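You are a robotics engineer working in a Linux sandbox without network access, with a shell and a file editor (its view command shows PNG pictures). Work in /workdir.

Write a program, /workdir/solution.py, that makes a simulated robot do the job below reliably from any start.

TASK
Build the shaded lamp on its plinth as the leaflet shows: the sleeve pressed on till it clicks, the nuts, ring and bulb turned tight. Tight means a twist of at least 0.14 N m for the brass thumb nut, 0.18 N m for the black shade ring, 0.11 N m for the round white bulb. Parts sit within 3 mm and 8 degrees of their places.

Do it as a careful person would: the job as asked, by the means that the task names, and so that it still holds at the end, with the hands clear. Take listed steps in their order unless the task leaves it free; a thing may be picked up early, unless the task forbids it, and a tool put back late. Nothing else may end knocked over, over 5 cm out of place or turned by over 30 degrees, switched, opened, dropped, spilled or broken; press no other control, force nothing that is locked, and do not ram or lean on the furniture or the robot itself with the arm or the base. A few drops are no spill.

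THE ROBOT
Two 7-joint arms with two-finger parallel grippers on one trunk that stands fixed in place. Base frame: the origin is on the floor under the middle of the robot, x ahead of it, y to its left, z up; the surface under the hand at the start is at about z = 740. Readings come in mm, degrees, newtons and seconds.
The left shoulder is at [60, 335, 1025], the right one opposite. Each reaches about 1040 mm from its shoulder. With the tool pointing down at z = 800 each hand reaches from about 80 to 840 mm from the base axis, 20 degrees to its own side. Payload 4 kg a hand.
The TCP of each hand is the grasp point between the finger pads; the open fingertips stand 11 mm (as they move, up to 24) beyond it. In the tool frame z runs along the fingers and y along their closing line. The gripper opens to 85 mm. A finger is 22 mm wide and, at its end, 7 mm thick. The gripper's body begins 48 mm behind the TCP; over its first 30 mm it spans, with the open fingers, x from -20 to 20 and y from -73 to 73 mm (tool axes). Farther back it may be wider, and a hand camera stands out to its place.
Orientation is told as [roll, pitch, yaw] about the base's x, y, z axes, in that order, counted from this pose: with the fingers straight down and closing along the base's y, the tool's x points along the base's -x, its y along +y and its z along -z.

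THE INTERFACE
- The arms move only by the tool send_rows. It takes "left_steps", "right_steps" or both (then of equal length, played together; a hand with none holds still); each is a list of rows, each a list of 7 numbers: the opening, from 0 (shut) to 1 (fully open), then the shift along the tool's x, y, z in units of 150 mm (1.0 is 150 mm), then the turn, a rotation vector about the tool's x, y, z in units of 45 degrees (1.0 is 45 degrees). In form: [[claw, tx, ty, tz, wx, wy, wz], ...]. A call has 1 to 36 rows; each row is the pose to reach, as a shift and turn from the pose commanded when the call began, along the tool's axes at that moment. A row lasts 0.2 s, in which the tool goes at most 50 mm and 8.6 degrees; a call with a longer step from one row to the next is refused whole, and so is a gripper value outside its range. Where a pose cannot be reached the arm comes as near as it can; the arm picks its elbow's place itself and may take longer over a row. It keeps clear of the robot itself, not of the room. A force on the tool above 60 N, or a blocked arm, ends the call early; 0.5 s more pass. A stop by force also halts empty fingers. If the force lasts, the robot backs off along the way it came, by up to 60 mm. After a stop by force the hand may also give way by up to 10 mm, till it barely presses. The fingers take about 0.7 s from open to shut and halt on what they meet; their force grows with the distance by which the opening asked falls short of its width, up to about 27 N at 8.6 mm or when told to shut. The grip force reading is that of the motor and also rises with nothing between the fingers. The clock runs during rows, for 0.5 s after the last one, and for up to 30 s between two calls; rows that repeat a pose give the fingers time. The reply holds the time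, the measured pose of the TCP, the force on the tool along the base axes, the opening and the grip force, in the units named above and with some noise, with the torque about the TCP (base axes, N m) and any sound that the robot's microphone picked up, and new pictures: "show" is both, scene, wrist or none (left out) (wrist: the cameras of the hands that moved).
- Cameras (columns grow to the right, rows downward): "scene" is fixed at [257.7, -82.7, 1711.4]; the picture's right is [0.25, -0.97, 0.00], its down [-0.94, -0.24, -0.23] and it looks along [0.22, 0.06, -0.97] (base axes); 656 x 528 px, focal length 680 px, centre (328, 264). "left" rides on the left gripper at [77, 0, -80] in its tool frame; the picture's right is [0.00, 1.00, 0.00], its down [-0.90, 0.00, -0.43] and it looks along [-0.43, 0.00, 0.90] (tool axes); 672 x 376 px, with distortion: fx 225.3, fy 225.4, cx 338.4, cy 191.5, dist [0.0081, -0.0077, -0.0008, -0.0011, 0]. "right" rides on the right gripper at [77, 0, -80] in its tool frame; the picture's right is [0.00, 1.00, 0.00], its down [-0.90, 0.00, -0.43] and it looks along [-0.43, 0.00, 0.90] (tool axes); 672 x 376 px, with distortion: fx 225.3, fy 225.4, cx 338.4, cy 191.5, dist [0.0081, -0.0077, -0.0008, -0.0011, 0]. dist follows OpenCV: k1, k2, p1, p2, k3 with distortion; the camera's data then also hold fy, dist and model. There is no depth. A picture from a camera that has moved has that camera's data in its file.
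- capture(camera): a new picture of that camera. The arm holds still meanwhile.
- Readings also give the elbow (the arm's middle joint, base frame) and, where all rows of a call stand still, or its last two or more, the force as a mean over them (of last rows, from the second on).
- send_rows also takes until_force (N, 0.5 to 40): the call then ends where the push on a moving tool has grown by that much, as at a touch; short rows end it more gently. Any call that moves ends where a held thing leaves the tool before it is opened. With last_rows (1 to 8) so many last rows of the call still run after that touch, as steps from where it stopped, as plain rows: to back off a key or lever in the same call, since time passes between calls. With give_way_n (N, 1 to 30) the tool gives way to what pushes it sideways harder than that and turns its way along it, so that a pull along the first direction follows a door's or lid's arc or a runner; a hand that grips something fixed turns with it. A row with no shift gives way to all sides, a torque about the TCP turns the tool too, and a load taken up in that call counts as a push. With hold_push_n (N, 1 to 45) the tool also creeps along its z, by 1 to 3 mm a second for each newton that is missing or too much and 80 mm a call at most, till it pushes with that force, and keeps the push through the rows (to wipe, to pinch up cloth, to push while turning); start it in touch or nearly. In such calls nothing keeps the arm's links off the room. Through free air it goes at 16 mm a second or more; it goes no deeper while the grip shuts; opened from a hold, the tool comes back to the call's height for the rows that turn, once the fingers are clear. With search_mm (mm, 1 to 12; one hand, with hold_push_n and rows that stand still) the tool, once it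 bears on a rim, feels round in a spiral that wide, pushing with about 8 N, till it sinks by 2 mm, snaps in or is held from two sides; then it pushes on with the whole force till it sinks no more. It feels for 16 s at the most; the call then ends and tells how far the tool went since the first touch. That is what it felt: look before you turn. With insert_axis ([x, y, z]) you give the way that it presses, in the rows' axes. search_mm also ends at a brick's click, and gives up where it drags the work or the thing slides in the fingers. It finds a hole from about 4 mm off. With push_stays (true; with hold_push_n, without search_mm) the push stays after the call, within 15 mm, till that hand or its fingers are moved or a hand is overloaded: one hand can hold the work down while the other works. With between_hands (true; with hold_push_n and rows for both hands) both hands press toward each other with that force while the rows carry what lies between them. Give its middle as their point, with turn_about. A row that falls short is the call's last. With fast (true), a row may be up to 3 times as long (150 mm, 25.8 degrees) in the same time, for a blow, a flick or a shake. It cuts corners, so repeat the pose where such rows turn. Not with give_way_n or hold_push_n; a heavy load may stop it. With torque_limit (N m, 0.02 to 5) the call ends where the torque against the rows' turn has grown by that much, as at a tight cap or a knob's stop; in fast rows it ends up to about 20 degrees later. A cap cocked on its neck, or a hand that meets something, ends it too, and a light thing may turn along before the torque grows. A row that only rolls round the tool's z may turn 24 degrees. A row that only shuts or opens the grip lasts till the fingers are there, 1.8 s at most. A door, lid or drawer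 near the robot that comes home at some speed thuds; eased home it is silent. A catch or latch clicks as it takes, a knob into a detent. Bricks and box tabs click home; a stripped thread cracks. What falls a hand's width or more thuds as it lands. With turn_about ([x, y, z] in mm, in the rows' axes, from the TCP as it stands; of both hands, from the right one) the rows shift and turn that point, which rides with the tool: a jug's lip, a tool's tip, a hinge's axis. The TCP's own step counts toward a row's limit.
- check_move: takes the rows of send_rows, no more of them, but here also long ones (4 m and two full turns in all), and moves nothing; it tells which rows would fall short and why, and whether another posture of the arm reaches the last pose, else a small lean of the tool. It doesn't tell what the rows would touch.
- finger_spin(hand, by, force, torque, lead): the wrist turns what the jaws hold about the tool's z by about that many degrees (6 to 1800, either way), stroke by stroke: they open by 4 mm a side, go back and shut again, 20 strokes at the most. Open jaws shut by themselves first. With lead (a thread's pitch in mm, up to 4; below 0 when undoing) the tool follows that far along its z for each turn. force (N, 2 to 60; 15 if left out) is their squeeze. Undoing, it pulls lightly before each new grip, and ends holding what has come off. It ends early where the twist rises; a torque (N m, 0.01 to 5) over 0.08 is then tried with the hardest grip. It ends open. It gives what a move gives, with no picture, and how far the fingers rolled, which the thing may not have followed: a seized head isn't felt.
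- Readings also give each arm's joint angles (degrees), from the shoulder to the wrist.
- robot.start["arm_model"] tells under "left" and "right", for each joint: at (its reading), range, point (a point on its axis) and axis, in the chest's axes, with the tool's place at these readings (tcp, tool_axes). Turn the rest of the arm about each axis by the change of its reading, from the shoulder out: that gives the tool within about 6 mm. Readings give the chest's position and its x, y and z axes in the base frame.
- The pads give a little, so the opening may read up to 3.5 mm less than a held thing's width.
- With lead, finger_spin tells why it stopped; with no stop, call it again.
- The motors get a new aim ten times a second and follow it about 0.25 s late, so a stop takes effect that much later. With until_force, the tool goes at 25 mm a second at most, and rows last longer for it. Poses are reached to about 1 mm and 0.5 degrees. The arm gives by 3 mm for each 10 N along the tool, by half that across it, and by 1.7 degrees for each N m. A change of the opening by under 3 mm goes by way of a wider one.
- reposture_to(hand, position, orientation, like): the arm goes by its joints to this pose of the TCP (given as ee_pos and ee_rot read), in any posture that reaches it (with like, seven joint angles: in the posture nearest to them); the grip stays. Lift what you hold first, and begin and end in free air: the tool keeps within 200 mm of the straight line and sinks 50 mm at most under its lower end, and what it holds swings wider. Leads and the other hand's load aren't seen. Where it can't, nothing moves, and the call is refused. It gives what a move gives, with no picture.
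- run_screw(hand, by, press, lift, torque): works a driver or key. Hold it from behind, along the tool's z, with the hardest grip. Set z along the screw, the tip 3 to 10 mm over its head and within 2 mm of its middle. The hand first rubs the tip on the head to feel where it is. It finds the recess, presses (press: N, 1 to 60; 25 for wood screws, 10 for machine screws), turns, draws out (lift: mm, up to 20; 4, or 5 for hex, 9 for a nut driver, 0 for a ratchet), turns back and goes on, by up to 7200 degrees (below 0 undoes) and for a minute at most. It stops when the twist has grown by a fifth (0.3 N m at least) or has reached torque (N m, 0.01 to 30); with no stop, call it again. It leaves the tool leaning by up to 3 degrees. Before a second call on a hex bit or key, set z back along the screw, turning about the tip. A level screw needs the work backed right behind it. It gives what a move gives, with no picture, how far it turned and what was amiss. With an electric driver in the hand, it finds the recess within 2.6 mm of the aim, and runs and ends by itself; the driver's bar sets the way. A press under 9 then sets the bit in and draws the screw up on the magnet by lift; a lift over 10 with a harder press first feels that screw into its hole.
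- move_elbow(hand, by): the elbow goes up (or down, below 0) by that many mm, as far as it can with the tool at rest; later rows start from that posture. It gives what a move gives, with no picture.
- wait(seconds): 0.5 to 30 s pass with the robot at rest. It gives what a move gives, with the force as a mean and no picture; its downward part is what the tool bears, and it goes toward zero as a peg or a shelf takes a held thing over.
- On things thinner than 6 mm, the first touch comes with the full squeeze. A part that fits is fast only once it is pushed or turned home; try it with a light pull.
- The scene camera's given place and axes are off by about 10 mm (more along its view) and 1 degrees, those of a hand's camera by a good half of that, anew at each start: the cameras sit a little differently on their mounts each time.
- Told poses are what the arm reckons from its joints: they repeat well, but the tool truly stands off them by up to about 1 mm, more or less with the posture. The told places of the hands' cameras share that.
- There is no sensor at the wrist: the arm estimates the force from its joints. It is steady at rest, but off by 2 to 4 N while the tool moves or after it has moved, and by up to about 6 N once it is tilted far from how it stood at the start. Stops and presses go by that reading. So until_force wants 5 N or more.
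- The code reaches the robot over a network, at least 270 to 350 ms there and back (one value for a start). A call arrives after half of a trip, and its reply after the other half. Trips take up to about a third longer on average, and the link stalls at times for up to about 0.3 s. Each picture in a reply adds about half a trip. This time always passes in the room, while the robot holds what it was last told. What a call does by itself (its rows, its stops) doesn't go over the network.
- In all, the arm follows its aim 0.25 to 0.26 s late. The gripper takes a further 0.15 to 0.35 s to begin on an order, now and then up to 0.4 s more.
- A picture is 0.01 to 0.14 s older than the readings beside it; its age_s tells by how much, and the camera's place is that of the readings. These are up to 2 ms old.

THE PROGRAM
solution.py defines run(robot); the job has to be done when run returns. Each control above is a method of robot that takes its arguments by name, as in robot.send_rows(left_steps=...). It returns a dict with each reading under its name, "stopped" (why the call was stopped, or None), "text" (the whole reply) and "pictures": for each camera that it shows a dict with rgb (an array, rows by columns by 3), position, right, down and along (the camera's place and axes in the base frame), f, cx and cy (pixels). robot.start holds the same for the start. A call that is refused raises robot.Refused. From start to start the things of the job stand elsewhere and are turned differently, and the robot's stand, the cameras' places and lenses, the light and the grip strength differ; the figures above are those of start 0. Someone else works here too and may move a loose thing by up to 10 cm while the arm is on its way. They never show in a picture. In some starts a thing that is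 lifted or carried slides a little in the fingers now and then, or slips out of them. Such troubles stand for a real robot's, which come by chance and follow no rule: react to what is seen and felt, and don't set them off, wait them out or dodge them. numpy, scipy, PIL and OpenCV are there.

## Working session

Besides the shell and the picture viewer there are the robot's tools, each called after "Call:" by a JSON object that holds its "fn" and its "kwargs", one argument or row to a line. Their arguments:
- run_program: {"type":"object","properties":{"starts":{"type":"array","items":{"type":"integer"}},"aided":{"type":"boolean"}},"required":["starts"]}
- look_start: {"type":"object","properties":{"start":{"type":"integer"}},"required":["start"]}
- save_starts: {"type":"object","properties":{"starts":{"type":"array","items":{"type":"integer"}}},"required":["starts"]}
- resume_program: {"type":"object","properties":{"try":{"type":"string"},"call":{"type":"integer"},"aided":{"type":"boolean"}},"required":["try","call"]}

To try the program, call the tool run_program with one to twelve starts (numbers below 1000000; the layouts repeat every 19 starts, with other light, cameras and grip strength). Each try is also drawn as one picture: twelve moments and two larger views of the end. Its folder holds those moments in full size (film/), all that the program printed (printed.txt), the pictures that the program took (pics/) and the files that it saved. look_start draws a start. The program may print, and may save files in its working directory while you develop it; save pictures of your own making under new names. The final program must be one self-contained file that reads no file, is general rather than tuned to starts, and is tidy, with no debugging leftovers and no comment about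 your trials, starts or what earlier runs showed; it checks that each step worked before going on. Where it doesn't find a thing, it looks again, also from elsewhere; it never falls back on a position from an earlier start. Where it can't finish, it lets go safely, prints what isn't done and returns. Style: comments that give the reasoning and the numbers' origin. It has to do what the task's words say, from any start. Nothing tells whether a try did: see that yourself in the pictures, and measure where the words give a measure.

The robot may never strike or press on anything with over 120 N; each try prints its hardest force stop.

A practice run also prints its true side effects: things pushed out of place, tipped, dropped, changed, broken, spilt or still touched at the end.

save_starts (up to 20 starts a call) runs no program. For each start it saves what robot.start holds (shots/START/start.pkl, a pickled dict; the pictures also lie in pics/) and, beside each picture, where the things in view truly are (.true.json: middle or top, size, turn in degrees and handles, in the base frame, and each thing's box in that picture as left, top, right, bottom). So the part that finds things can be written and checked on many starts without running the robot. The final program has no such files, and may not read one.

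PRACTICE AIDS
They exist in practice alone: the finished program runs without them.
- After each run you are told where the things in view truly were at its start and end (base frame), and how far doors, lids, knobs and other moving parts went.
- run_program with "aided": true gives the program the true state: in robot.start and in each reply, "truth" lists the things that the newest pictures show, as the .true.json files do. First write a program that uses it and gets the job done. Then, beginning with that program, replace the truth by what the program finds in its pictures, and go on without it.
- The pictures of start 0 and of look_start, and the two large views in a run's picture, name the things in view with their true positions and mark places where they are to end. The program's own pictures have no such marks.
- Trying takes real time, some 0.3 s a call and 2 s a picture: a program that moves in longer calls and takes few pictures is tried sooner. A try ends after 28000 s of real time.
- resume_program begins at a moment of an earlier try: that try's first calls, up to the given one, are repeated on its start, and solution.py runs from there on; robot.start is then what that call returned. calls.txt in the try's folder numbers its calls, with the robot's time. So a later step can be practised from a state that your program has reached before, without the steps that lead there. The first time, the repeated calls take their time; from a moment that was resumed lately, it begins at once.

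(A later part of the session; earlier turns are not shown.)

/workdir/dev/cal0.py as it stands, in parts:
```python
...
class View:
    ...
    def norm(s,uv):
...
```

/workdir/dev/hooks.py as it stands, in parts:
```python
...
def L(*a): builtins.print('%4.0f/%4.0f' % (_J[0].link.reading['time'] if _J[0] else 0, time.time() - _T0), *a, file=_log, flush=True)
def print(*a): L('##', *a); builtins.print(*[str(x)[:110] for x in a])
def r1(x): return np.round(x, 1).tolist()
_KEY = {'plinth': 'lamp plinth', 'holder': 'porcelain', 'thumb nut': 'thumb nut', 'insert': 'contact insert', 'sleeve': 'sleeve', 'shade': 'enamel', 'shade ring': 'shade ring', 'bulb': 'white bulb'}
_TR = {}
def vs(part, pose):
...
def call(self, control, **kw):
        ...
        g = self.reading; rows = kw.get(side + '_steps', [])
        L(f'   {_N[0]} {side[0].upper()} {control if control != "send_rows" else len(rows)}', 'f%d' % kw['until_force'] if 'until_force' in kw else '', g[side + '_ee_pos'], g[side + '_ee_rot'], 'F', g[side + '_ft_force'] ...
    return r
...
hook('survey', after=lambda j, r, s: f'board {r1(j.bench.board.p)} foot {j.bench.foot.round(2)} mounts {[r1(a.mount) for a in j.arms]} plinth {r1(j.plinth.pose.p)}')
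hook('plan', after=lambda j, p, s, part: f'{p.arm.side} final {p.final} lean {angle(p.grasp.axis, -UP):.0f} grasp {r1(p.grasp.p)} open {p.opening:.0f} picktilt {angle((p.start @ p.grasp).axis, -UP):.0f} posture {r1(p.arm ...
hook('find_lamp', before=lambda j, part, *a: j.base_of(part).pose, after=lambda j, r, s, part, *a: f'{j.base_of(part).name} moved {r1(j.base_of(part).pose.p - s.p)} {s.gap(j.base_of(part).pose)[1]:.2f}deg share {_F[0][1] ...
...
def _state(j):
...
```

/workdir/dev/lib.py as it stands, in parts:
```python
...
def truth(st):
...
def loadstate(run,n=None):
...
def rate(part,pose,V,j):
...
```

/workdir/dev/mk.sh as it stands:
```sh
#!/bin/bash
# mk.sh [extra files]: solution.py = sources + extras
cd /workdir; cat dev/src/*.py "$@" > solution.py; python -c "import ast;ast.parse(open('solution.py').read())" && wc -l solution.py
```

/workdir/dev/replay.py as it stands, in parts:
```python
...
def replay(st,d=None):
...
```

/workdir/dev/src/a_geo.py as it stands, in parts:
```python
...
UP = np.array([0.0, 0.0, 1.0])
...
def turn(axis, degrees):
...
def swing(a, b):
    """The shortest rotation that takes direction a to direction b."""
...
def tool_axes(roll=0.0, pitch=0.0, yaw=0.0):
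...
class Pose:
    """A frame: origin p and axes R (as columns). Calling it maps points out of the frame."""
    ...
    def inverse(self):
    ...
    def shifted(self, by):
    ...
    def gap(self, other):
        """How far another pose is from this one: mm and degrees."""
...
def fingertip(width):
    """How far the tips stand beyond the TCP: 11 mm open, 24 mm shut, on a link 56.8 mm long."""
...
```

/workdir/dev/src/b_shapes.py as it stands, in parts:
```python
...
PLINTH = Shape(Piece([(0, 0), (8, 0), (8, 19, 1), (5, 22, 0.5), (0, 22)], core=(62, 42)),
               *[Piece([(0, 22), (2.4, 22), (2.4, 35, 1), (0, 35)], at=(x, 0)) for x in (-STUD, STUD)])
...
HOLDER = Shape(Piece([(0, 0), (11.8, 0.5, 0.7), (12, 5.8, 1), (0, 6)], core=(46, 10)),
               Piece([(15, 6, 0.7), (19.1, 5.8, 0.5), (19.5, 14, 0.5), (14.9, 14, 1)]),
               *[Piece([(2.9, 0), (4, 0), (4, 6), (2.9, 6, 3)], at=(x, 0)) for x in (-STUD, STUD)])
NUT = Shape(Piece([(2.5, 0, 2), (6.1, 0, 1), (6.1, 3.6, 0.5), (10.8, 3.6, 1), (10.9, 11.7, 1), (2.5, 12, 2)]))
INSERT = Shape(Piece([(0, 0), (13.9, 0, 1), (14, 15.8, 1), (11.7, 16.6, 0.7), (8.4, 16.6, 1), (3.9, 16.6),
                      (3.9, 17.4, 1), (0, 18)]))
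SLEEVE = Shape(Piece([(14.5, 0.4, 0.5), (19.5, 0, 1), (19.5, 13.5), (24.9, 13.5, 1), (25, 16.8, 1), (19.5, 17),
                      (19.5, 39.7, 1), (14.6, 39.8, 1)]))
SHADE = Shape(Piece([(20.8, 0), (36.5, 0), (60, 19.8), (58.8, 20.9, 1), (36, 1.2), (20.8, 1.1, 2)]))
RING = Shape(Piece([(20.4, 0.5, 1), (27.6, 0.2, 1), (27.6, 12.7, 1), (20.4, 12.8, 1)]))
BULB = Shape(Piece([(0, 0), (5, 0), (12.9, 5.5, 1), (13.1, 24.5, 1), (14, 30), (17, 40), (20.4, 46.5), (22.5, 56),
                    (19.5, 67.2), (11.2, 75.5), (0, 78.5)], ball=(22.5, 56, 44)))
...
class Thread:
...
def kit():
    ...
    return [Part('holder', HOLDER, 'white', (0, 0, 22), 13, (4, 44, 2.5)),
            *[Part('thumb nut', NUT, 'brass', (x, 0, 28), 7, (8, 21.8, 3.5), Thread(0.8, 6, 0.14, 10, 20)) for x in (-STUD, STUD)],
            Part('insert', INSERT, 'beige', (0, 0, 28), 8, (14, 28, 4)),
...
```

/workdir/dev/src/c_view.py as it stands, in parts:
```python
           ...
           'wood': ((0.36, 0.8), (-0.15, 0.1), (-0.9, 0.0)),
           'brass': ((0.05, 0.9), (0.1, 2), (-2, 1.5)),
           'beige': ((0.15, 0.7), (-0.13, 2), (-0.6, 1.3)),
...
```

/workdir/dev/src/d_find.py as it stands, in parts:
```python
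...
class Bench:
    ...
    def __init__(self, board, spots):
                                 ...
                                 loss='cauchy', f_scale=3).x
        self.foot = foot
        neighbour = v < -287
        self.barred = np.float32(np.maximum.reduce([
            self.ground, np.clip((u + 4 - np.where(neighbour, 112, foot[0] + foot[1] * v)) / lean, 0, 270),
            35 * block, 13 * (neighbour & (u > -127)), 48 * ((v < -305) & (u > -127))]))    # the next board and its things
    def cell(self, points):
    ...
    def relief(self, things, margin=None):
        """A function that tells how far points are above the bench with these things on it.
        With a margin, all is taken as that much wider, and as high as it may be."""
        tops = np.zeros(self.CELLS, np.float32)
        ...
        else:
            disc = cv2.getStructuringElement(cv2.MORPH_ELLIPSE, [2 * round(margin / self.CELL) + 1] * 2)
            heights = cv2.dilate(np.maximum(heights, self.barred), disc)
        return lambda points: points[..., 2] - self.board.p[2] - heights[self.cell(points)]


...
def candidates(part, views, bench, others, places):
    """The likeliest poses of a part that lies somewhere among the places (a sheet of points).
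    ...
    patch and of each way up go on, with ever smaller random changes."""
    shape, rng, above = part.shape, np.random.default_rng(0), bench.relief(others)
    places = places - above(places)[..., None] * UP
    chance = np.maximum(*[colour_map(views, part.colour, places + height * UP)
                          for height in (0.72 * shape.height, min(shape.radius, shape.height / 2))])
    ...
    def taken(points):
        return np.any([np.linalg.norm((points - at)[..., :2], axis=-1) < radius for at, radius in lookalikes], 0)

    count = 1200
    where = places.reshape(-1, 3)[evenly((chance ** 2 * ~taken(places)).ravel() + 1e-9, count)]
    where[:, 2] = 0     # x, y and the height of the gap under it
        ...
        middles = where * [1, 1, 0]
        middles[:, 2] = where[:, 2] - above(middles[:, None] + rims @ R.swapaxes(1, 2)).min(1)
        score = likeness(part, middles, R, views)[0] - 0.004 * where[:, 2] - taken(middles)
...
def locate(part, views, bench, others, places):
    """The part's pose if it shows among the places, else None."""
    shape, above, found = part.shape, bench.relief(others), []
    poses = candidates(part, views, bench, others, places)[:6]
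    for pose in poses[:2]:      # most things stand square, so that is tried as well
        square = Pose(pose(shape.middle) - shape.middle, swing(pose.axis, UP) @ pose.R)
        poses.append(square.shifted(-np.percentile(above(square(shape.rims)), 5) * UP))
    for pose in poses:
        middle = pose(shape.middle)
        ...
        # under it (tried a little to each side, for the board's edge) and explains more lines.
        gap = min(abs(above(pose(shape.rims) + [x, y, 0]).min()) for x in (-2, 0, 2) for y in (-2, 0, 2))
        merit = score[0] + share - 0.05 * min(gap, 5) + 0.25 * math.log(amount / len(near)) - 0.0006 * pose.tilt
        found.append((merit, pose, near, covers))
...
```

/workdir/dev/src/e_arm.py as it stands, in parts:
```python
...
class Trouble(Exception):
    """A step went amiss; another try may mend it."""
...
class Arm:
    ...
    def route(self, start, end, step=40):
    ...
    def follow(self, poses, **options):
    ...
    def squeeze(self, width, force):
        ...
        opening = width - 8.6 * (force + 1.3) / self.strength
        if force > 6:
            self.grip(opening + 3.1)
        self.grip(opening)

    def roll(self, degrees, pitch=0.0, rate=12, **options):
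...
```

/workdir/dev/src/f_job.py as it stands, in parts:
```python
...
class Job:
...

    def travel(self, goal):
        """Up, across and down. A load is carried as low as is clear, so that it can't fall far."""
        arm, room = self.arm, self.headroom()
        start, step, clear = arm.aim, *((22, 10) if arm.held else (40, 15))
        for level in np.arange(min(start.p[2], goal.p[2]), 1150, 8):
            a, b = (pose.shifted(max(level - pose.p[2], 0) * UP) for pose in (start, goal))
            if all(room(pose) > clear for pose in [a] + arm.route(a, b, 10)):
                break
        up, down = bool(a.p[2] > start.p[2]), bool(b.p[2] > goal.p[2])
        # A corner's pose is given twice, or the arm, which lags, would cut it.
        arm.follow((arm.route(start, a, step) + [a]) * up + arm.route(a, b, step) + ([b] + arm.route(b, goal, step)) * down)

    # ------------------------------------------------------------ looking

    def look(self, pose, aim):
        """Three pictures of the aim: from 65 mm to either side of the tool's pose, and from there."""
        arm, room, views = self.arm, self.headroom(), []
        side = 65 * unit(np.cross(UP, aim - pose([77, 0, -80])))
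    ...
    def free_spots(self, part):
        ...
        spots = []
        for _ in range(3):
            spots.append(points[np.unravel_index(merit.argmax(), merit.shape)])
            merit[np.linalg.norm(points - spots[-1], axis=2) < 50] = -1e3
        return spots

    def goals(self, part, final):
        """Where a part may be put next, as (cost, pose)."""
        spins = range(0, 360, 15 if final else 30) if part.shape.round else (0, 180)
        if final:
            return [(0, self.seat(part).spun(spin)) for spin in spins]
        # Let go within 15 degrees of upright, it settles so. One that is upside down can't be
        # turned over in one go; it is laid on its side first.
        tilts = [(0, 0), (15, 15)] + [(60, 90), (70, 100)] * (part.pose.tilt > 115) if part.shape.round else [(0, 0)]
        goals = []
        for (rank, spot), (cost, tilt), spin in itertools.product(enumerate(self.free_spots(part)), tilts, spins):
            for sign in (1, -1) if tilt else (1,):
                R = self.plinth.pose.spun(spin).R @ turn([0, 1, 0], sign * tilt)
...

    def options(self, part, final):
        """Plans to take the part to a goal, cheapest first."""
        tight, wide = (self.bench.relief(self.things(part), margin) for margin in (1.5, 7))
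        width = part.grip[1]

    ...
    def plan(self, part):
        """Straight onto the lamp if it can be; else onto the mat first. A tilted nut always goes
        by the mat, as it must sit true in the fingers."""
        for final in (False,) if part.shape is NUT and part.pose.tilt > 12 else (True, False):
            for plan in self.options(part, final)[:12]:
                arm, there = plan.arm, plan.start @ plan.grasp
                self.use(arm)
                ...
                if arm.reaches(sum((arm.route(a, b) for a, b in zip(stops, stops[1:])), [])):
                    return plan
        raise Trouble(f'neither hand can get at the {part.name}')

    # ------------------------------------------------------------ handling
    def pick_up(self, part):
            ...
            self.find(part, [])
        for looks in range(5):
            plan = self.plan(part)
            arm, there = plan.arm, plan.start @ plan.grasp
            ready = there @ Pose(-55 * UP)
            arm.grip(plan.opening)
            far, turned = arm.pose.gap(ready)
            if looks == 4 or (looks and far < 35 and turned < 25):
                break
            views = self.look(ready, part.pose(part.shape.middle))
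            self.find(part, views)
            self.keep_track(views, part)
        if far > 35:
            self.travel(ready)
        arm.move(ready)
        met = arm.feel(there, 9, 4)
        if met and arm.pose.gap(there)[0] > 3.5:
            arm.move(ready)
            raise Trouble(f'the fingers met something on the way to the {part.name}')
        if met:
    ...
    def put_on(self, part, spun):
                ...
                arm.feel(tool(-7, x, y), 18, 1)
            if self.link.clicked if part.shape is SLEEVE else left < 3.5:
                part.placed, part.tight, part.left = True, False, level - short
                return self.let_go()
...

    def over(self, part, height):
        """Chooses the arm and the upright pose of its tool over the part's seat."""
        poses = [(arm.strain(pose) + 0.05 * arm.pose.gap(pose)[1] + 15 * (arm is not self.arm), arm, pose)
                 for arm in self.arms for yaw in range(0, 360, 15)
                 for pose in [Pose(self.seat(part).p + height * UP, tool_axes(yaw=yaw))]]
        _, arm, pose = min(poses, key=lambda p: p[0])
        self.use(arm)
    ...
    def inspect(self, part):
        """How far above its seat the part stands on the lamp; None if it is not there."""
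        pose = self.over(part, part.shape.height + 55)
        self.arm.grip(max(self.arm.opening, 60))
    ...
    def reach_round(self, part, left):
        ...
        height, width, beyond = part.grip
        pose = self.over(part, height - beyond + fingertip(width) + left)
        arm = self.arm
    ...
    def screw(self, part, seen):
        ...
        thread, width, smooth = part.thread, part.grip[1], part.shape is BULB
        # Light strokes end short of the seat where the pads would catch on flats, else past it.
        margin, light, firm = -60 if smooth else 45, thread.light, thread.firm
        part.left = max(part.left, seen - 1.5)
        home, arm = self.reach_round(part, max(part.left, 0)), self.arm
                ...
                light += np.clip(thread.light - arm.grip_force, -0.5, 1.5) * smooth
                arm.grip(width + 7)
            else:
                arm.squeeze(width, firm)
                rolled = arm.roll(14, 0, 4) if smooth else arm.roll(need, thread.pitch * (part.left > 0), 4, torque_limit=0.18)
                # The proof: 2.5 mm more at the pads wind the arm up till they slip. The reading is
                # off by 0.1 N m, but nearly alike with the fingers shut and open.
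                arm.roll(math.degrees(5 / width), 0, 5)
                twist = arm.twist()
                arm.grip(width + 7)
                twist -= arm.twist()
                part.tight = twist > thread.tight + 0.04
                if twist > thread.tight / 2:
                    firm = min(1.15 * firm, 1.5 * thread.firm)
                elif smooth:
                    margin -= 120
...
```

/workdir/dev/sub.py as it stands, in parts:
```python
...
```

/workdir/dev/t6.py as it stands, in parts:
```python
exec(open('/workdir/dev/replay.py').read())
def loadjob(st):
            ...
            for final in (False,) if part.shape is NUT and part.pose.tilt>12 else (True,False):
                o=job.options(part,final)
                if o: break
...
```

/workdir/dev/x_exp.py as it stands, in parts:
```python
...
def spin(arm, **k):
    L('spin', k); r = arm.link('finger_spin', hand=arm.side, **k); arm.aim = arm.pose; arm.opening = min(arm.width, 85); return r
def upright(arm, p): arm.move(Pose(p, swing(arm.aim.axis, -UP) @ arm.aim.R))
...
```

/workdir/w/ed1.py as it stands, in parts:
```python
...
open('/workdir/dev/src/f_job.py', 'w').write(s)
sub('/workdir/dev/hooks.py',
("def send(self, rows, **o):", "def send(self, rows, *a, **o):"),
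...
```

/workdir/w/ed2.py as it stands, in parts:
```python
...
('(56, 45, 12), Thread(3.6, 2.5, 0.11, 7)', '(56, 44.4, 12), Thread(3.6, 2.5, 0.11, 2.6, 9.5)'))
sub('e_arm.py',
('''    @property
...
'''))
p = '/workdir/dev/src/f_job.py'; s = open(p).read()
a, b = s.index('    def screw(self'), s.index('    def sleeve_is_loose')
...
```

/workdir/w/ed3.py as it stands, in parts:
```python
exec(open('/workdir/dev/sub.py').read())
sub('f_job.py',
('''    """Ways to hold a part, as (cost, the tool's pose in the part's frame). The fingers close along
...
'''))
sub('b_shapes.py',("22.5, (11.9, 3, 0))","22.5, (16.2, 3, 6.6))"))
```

```bash
cd /workdir; cat > w/q.py <<'EOF'
import re,glob,numpy as np,collections
num=r'-?\d+\.?\d*'
for f in sorted(glob.glob('/workdir/runs/031*/log.txt')):
    yaw=None; out=collections.defaultdict(list); tz=[]
    for l in open(f):
        m=re.match(r' *\d+/ *\d+ +\d+ ([LR]) \S+ +(f\d+)? *\[(.*?)\] \[(.*?)\]',l)
        if m: side=m[1]; yaw=float(m[4].split(',')[2]); z=float(m[3].split(',')[2])
        if m and m[2]=='f6' and part=='thumb nut': tz.append(z)
        if '=== mount' in l: part=l.split('mount ')[1].split(' at')[0]
        def tool(v,y): c,s=np.cos(np.radians(y)),np.sin(np.radians(y)); return np.array([-(c*v[0]+s*v[1]),-s*v[0]+c*v[1]])
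        if '< inspect' in l: iy=yaw
        if '< find_axis' in l:
            v=[float(x) for x in re.findall(num,l.split('find_axis')[1])]; out[side+' lathe '+part[-4:]].append(tool(np.array(v[2:4])-v[:2],iy))
        if 'locate' in l and '(10, 10)' in l and 'err' in l and 'tilt 0 |' in l and 'shade (' not in l:
            e=[float(x) for x in re.findall(num,l.split('err')[1])][:3]; out[side+' pick'].append(np.r_[tool(e,yaw),e[2]])
        if '< see_held' in l and part in('thumb nut','insert','sleeve','shade ring'):
            out[side+' held'].append(float(re.findall(num,l.split('moved')[1])[2]))
    print(f[-11:-8],'; '.join(f'{k} {np.round(np.mean(v,0),1)}' for k,v in sorted(out.items())),'touch',tz)
EOF
python w/q.py
```

```text
114 L held -0.2; L lathe  nut [-1. -0.]; L lathe ring [0.5 0.5]; L pick [-0.3  0.2  0.5]; R held -0.2; R lathe  nut [-0.6 -0.3]; R lathe bulb [ 1.4 -0.3]; R pick [-0.1 -0.9  0.6] touch [813.7, 814.9]
116 L held 0.2; L lathe  nut [-0.2  0.4]; L lathe bulb [-0.4  0.5]; L lathe ring [0.1 1.2]; L pick [0.1 0.5 0.2] touch [813.4, 816.0, 813.6]
117 L held 0.8; L lathe  nut [0.3 0.3]; L pick [-0.1 -0.3  0.1]; R held 0.2; R lathe bulb [ 0.2 -0. ]; R lathe ring [ 1.3 -0.8]; R pick [0.4 0.2 1.2] touch [813.4, 813.4]
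118 L pick [ 0.1  0.1 -0.5]; R held 0.3; R lathe  nut [0.2 0.3]; R lathe ring [ 1.1 -0.5]; R pick [-0.2  0.7  0.2] touch [813.6, 813.6]
121 R held 1.0; R lathe  nut [0.7 0.1]; R pick [-0.4 -0.4 -0.9] touch [813.9]
122 R held 3.7; R lathe  nut [0.8 0.1]; R pick [ 0.  -0.9  0.8] touch [817.7]
124 L pick [-0.6  0.9  0.1] touch []
126 L pick [-1.2  0.  -0.2]; R held 0.8; R lathe  nut [-0.3 -0.3]; R pick [-0.   0.4 -3.4] touch [813.8, 814.4]
128 L held -0.6; L lathe  nut [-0.1  0.1]; L pick [-0.8 -0.6 -0.1] touch [813.7, 813.2]
130 L held 0.2; L lathe  nut [0.2 0.1]; L pick [-0.4  0.3  0.4]; R held 0.8; R lathe bulb [-0. -0.]; R lathe ring [0.3 0.7]; R pick [0.1 0.2 1. ] touch [814.6, 813.9]
```

```bash
cd /workdir
cat > w/ed4.py <<'EOF'
exec(open('/workdir/dev/sub.py').read())
sub('c_view.py',("'brass': ((0.05, 0.9), (0.1, 2), (-2, 1.5))","'brass': ((0.05, 0.9), (0.18, 2), (-2, 1.5))"))
sub('d_find.py',
('''        self.foot = foot
        neighbour = v < -287
''','''        self.foot = foot
        self.elsewhere = (u > foot[0] + foot[1] * v + 8) | (v < -305)       # drawings, and another kit
        neighbour = v < -287
'''),
('''        With a margin, all is taken as that much wider, and as high as it may be."""''',
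 '''        With a margin, all is taken as that much wider (or narrower), and as high as it may be."""'''),
('''[2 * round(margin / self.CELL) + 1] * 2)
            heights = cv2.dilate(np.maximum(heights, self.barred), disc)
        return lambda points: points[..., 2] - self.board.p[2] - heights[self.cell(points)]
''','''[2 * round(abs(margin) / self.CELL) + 1] * 2)
            heights = (cv2.dilate if margin > 0 else cv2.erode)(np.maximum(heights, self.barred), disc)
        return lambda points: points[..., 2] - self.board.p[2] - heights[self.cell(points)]

    def support(self, things):
        """A function that tells how far sets of points would fall till they rest. A map of heights
        has no overhangs, so up to 30 % of them may pass a thing by, as under the sleeve's flange."""
        firm, loose = self.relief([t for t in things if t.shape in (PLINTH, HOLDER)]), self.relief(things)
        return lambda points: np.minimum(firm(points).min(-1), np.percentile(loose(points), 30, axis=-1))
'''),
('''    shape, rng, above = part.shape, np.random.default_rng(0), bench.relief(others)
    places = places - above(places)[..., None] * UP
''','''    shape, rng, fall = part.shape, np.random.default_rng(0), bench.support(others)
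    places = places - fall(places[..., None, :])[..., None] * UP
'''),
('''        return np.any([np.linalg.norm((points - at)[..., :2], axis=-1) < radius for at, radius in lookalikes], 0)

    count = 1200
''','''        return bench.elsewhere[bench.cell(points)] | np.any(
            [np.linalg.norm((points - at)[..., :2], axis=-1) < radius for at, radius in lookalikes], 0)

    count = 2400 if part.colour == 'white' else 1200    # the table is white too
'''),
('where[:, 2] - above(middles[:, None] + rims @ R.swapaxes(1, 2)).min(1)','where[:, 2] - fall(middles[:, None] + rims @ R.swapaxes(1, 2))'),
('''    shape, above, found = part.shape, bench.relief(others), []
    poses = candidates(part, views, bench, others, places)[:6]
    for pose in poses[:2]:      # most things stand square, so that is tried as well
        square = Pose(pose(shape.middle) - shape.middle, swing(pose.axis, UP) @ pose.R)
        poses.append(square.shifted(-np.percentile(above(square(shape.rims)), 5) * UP))
''','''    shape, fall, found = part.shape, bench.support(others), []
    poses = candidates(part, views, bench, others, places)[:6]
    for pose in poses[:2]:      # most things stand square, and the small ones look alike from both ends
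        for axis in (UP, -UP, -pose.axis) if shape in (NUT, INSERT) else [UP]:
            R = swing(pose.axis, axis) @ pose.R
            other = Pose(pose(shape.middle) - R @ shape.middle, R)
            poses.append(other.shifted(-fall(other(shape.rims)) * UP))
'''),
('abs(above(pose(shape.rims) + [x, y, 0]).min())','abs(fall(pose(shape.rims) + [x, y, 0]))'),
('+ 0.25 * math.log(amount / len(near))','+ 0.35 * math.log(amount / len(near))'))
sub('e_arm.py',
('''        if force > 6:
            self.grip(opening + 3.1)
        self.grip(opening)
''','''        for _ in range(3):
            if force > 6:
                self.grip(opening + 3.1)
            self.grip(opening)
            if self.grip_force < force + 10:
                return
            self.grip(width + 7)    # now and then the gripper shuts with its full force instead
        raise Trouble('the gripper will not close lightly')
'''))
s=open('/workdir/dev/src/f_job.py').read()
a=s.index('    def travel(self, goal):'); b=s.index('    # ------------------------------------------------------------ looking')
s=s[:a]+'''    def travel(self, goal):
        """Goes straight to the goal, rising over what is in the way from a row before it to a
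        row behind it. A load is carried as low as is clear, so that it can't fall far."""
        arm, room = self.arm, self.headroom()
        step, clear = (20, 12) if arm.held else (35, 15)
        line = [arm.aim] + arm.route(arm.aim, goal, step)
        z, rows = np.array([pose.p[2] for pose in line]), np.arange(len(line))
        apart = abs(rows[:, None] - rows)
        least = (z + clear - [room(pose) for pose in line] - step * np.maximum(apart - 1, 0)).max(1)
        heights = np.maximum(least, np.clip(z[[0, -1]] - step * apart[:, [0, -1]], z.min(), None).max(1) if arm.held else z)
        path = [pose.shifted(rise * UP) for pose, rise in zip(line, heights - z)]
        up, down = (bool(rise > 0.5) for rise in (heights - z)[[0, -1]])
        # A corner's pose is given twice, or the arm, which lags, would cut it.
        arm.follow((arm.route(line[0], path[0], step) + path[:1]) * up + path[1:]
                   + (path[-1:] + arm.route(path[-1], goal, step)) * down)

'''+s[b:]
open('/workdir/dev/src/f_job.py','w').write(s)
sub('f_job.py',
('''        # Let go within 15 degrees of upright, it settles so. One that is upside down can't be
        # turned over in one go; it is laid on its side first.
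        tilts = [(0, 0), (15, 15)] + [(60, 90), (70, 100)] * (part.pose.tilt > 115) if part.shape.round else [(0, 0)]
''','''        # Let go within 15 degrees of upright, it settles so. One that is upside down can't be
        # turned over in one go: it is laid on its side first, or at least moved to where it can be.
        tilts = [(0, 0)]
        if part.shape.round:
            tilts += [(15, 15)] + [(60, 90), (70, 100)] * (part.pose.tilt > 115) + [(200, 90), (250, 180)] * (part.pose.tilt > 45)
'''),
('''    def options(self, part, final):
        """Plans to take the part to a goal, cheapest first."""
        tight, wide = (self.bench.relief(self.things(part), margin) for margin in (1.5, 7))
''','''    def options(self, part, final, margin):
        """Plans to take the part to a goal, cheapest first. The pads keep that margin from other things."""
        tight, wide = (self.bench.relief(self.things(part), margin + more) for more in (0, 5.5))
'''),
('''        """Straight onto the lamp if it can be; else onto the mat first. A tilted nut always goes
        by the mat, as it must sit true in the fingers."""
        for final in (False,) if part.shape is NUT and part.pose.tilt > 12 else (True, False):
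            for plan in self.options(part, final)[:12]:
''','''        """Straight onto the lamp if it can be; else onto the mat first; at a pinch brushing past
        its neighbours. A tilted nut always goes by the mat, as it must sit true in the fingers."""
        for margin, final in itertools.product((1.5, -2), (False,) if part.shape is NUT and part.pose.tilt > 12 else (True, False)):
            for plan in self.options(part, final, margin)[:12]:
'''),
('''                    return plan
        raise Trouble(f'neither hand can get at the {part.name}')
''','''                    return plan
        return None
'''),
('''        for looks in range(5):
            plan = self.plan(part)
            arm, there = plan.arm, plan.start @ plan.grasp
            ready = there @ Pose(-55 * UP)
            arm.grip(plan.opening)
            far, turned = arm.pose.gap(ready)
            if looks == 4 or (looks and far < 35 and turned < 25):
                break
            views = self.look(ready, part.pose(part.shape.middle))
            self.find(part, views)
            self.keep_track(views, part)
        if far > 35:
            self.travel(ready)
        arm.move(ready)
''','''        for looks in range(5):
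            plan, middle = self.plan(part), part.pose(part.shape.middle)
            ready = plan.start @ plan.grasp @ Pose(-55 * UP) if plan else self.over(middle + 90 * UP)
            arm = self.arm
            arm.grip(plan.opening if plan else 85)
            far, turned = arm.pose.gap(ready)
            if looks and far < 35 and turned < 25:
                break
            views = self.look(ready, middle)
            self.find(part, views)
            self.keep_track(views, part)
        else:
            raise Trouble(f'the {part.name} looks different from each side')
        if not plan:
            raise Trouble(f'neither hand can get at the {part.name}')
        there = plan.start @ plan.grasp
        arm.move(ready)
'''),
('''    def over(self, part, height):
        """Chooses the arm and the upright pose of its tool over the part's seat."""
''','''    def over(self, point):
        """Chooses the arm, and the upright pose of its tool with the TCP at that point."""
'''),
('''                 for arm in self.arms for yaw in range(0, 360, 15)
                 for pose in [Pose(self.seat(part).p + height * UP, tool_axes(yaw=yaw))]]
''','''                 for arm in self.arms for pose in (Pose(point, tool_axes(yaw=yaw)) for yaw in range(0, 360, 15))]
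'''),
('self.over(part, part.shape.height + 55)','self.over(self.seat(part).p + (part.shape.height + 55) * UP)'),
('self.over(part, height - beyond + fingertip(width) + left)','self.over(self.seat(part).p + (height - beyond + fingertip(width) + left) * UP)'),
('''            if self.link.clicked if part.shape is SLEEVE else left < 3.5:
''','''            if part.shape is NUT and left < 3.5:
                # It may stand on the stud's tip, only 2 mm higher: a small stir lets it drop on.
                arm.follow([arm.aim.shifted(turn(UP, a) @ [1.2 * (a < 400), 0, -1.5]) for a in range(0, 406, 45)])
            if self.link.clicked if part.shape is SLEEVE else left < 3.5:
'''),
('''        # Light strokes end short of the seat where the pads would catch on flats, else past it.
        margin, light, firm = -60 if smooth else 45, thread.light, thread.firm
''','''        # Light strokes go on past the seat, but not on the ring: slipping over its flats jolts it.
        margin, light, firm = 45 if part.shape is RING else -60, thread.light, thread.firm
'''),
('''                arm.grip(width + 7)
            else:
                arm.squeeze(width, firm)
''','''                arm.grip(width + 7)
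            elif part.shape is NUT:
                # The proof: its eight flats, 1.6 mm narrower than its corners, force the pads apart
                # as they slip round it. That takes 8.4 mm times their squeeze, even with no friction.
                arm.squeeze(width - 1.4, firm)
                widths, rolled = [arm.width], 0
                while rolled < need - 5 and not part.tight:
                    rolled += arm.roll(15, 0, 5)
                    widths.append(arm.width)
                    part.tight = arm.width > min(widths) + 0.8 and rolled > 50
                arm.grip(width + 7)
            else:
                arm.squeeze(width, firm)
'''))
sub('b_shapes.py',("Thread(0.8, 6, 0.14, 10, 20)","Thread(0.8, 6, 0.14, 10, 19)"))
sub('/workdir/dev/hooks.py',("lambda j, p, s, part: f'{p.arm.side} final","lambda j, p, s, part: p and f'{p.arm.side} final"),
 ("builtins.print(*[str(x)[:110] for x in a])","(str(a[0]).startswith(('The lamp', 'Stopped', 'The hands')) and builtins.print(*[str(x)[:110] for x in a]))"))
sub('/workdir/dev/t6.py',("job.options(part,final)","job.options(part,final,1.5)"))
EOF
python w/ed4.py
cat > dev/x_drop.py <<'EOF'

# ---- stress test: forced drops, little screwing, dumps for offline work
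_ST = int(re.findall(r'\d+', os.getcwd())[-1]) if re.findall(r'\d+', os.getcwd()) else 0
_RNG = np.random.default_rng(); _DROPS = {}; _ARMED = [False]; DROPS = 2
_put = Job.put_on
def put_on(self, part, spun):
    _ARMED[0] = _DROPS.get(id(part), 0) < (1 if part.shape in (HOLDER, SHADE, RING, NUT) else DROPS)
    if _ARMED[0]: _DROPS[id(part)] = _DROPS.get(id(part), 0) + 1
    return _put(self, part, spun)
Job.put_on = put_on
_send2 = Arm.send
def send(self, rows, *a, **o):
    if _ARMED[0] and self.held:
        _ARMED[0] = False; k = int(_RNG.integers(min(len(rows) - 1, max(2, len(rows) // 3)), len(rows)))
        rows = [list(r) for r in rows[:k + 3]]
        for r in rows[k:]: r[0] = (self.width + 10) / 85
        L('DROP', self.held.name, k, len(rows)); _send2(self, rows, '.')
        if not self.held.shape is BULB: self.opening = self.width; self.grip(0)
        else: self.link.reading[self.side + '_grip_width'] = 0; self.opening = 0
        raise Trouble('the held thing left the tool (forced)')
    return _send2(self, rows, *a, **o)
Arm.send = send
_screw, _inspect = Job.screw, Job.inspect
def ladder(self, part):
    self.reach_round(part, 0); arm = self.arm; arm.move(Pose([*self.find_axis(part), arm.aim.p[2]], arm.aim.R))
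    for limit in (0.14, 0.2, 0.26, 0.32, 0.4):
        arm.grip(29)
        if arm.wound > 60: arm.roll((-130 - arm.wound) / 0.9)
        arm.squeeze(20.4, 19); L('LADDER', limit, arm.grip_force, [round(arm.roll(45, 0, 4, torque_limit=limit)) for _ in range(2)])
    arm.grip(29); arm.roll(-arm.wound)
    for t in (0.2, 0.3):
        r = arm.link('finger_spin', hand=arm.side, by=90, force=15, torque=t, lead=0.01); L('LADDER spin', t, r['stopped']); arm.aim = arm.pose; arm.opening = arm.width
    self.draw_off(part)
def screw(self, part, seen):
    if part is self.parts[1]:
        _screw(self, part, seen)
        if part.tight and _RNG.random() < 0.5: ladder(self, part)
    else: part.tight = True
def inspect(self, part):
    r = _inspect(self, part); return 0 if r is not None and part.tight and part is not self.parts[1] else r
Job.screw, Job.inspect = screw, inspect
EOF
cat >> dev/hooks.py <<'EOF'
_find = Job.find
def find(self, part, views):
    if views and _TR.get('now') and (part.pose is None or part.pose.tilt > 3 or any(_KEY[part.name] in t['name'] and (t['tilt'] > 3 or np.linalg.norm(part.pose(part.shape.height / 2 * UP) - t['centre']) > 6 and part.shape is not NUT) for t in _TR['now']) or part.shape in (NUT, INSERT)):
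        V = [dict(rgb=cv2.imencode('.png', v.rgb)[1], f=v.f, centre=v.centre, K=v.K, size=v.size, pose=(v.pose.p, v.pose.R), free=v.free, mat=v.mat) for v in views]
        pickle.dump(dict(state=_state(self), part=self.parts.index(part), views=V, truth=_TR['now']), open(f'find_{_N[0]}.pkl', 'wb'))
    return _find(self, part, views)
Job.find = find
EOF
dev/mk.sh dev/hooks.py dev/x_drop.py
cat > dev/t7.py <<'EOF'
# t7.py RUNDIR...: replay surveys of later runs
exec(open('/workdir/dev/replay.py').read())
for d in sys.argv[1:]:
    st=int(d.split('start')[1]); job=replay(st,'/workdir/runs/'+d); T,B=truth(st); t=time.time()
    try: job.survey()
    except Trouble as e: print(st,e)
    print(d,[s for e,s in (vs(p,p.pose,T) for p in [job.plinth]+job.parts) if e>2.6],'%.0fs'%(time.time()-t),flush=True)
EOF
(python dev/t7.py 031_start118 031_start124 031_start126 015_start125 016_start119 > w/o1.txt 2>&1 & python dev/t7.py 031_start121 031_start122 031_start130 017_start127 017_start131 > w/o2.txt 2>&1; wait); cat w/o1.txt w/o2.txt; python dev/t6.py 126 131
```

```text
1745 solution.py
031_start118 [] 25s
031_start124 [] 24s
031_start126 [] 23s
015_start125 ['thumb nut err [ 0.4 -0.7  2.4] tilt 116/53', 'shade ring err [ 3.3  0.2 -1.3] tilt 12/25'] 25s
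016_start119 ['thumb nut err [ 2.8 -0.2  0.3] tilt 92/90'] 25s
031_start121 [] 25s
031_start122 [] 23s
031_start130 [] 23s
017_start127 [] 25s
017_start131 ['holder err [-1.8 -0.6  6.9] tilt 8/0'] 24s
126 12 plinth [425.  61.] 14s 
    thumb nut(179): r mat lean140 pt41 o40 s0/0 gt100 n144; r mat lean40 pt60 o40 s27/0 gt15 n1832; r F lean0 pt0 o40 s0/0 n24; 
    shade(0): r F lean49 pt49 o10 s0/0 n42;
131 17 plinth [426. -40.] 12s 
    thumb nut(41): r mat lean0 pt41 o30 s0/3 gt0 n534; r F lean0 pt0 o40 s3/0 n24; 
    thumb nut(88): l mat lean50 pt41 o40 s8/0 gt15 n626; l F lean0 pt0 o40 s0/0 n18; 
    shade(0): r F lean49 pt49 o10 s0/0 n36;
```

```bash
cd /workdir; python - <<'EOF'
exec(open('/workdir/dev/sub.py').read())
sub('f_job.py',("(20, 12) if arm.held else (35, 15)","(20, 12 + arm.held.grip[2]) if arm.held else (35, 15)"))
EOF
dev/mk.sh dev/hooks.py dev/x_drop.py; cat > w/q.py <<'EOF'
__name__='x'
exec(open('/workdir/dev/t6.py').read())
job=loadjob(124); arm=job.arms[0]; job.arm=arm; job.parts[0].pose=job.seat(job.parts[0]); job.parts[0].home=True
part=job.parts[1]; p=job.options(part,True,1.5)[0]; arm=job.arm=p.arm; arm.aim=p.start@p.grasp; arm.held=part; arm.in_hand=p.hold.inverse()
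arm.link.reading.update({arm.side+'_grip_width':22,arm.side+'_elbow':np.array([200,400,1400]),arm.side+'_ee_pos':arm.aim.p+[0,0,200]})
arm.follow=lambda poses:print(arm.aim.p.round(),[q.p.round().astype(int).tolist() for q in poses])
job.travel((p.goal@p.hold).shifted(25*UP)); arm.held=None; job.travel(arm.rest)
EOF
python w/q.py
```

```text
1745 solution.py
[489. 124. 781.] [[489, 124, 797], [489, 124, 797], [504, 115, 812], [520, 105, 820], [535, 95, 825], [551, 86, 827], [566, 76, 833], [582, 67, 833], [597, 57, 833], [613, 47, 833], [628, 38, 833], [644, 28, 834]]
[489. 124. 781.] [[489, 124, 804], [489, 124, 804], [481, 149, 804], [472, 173, 824], [464, 197, 846], [455, 221, 867], [447, 246, 889], [439, 270, 910], [430, 294, 931], [422, 319, 953], [414, 343, 974], [405, 367, 996], [397, 391, 1017], [388, 416, 1039], [380, 440, 1060]]
```

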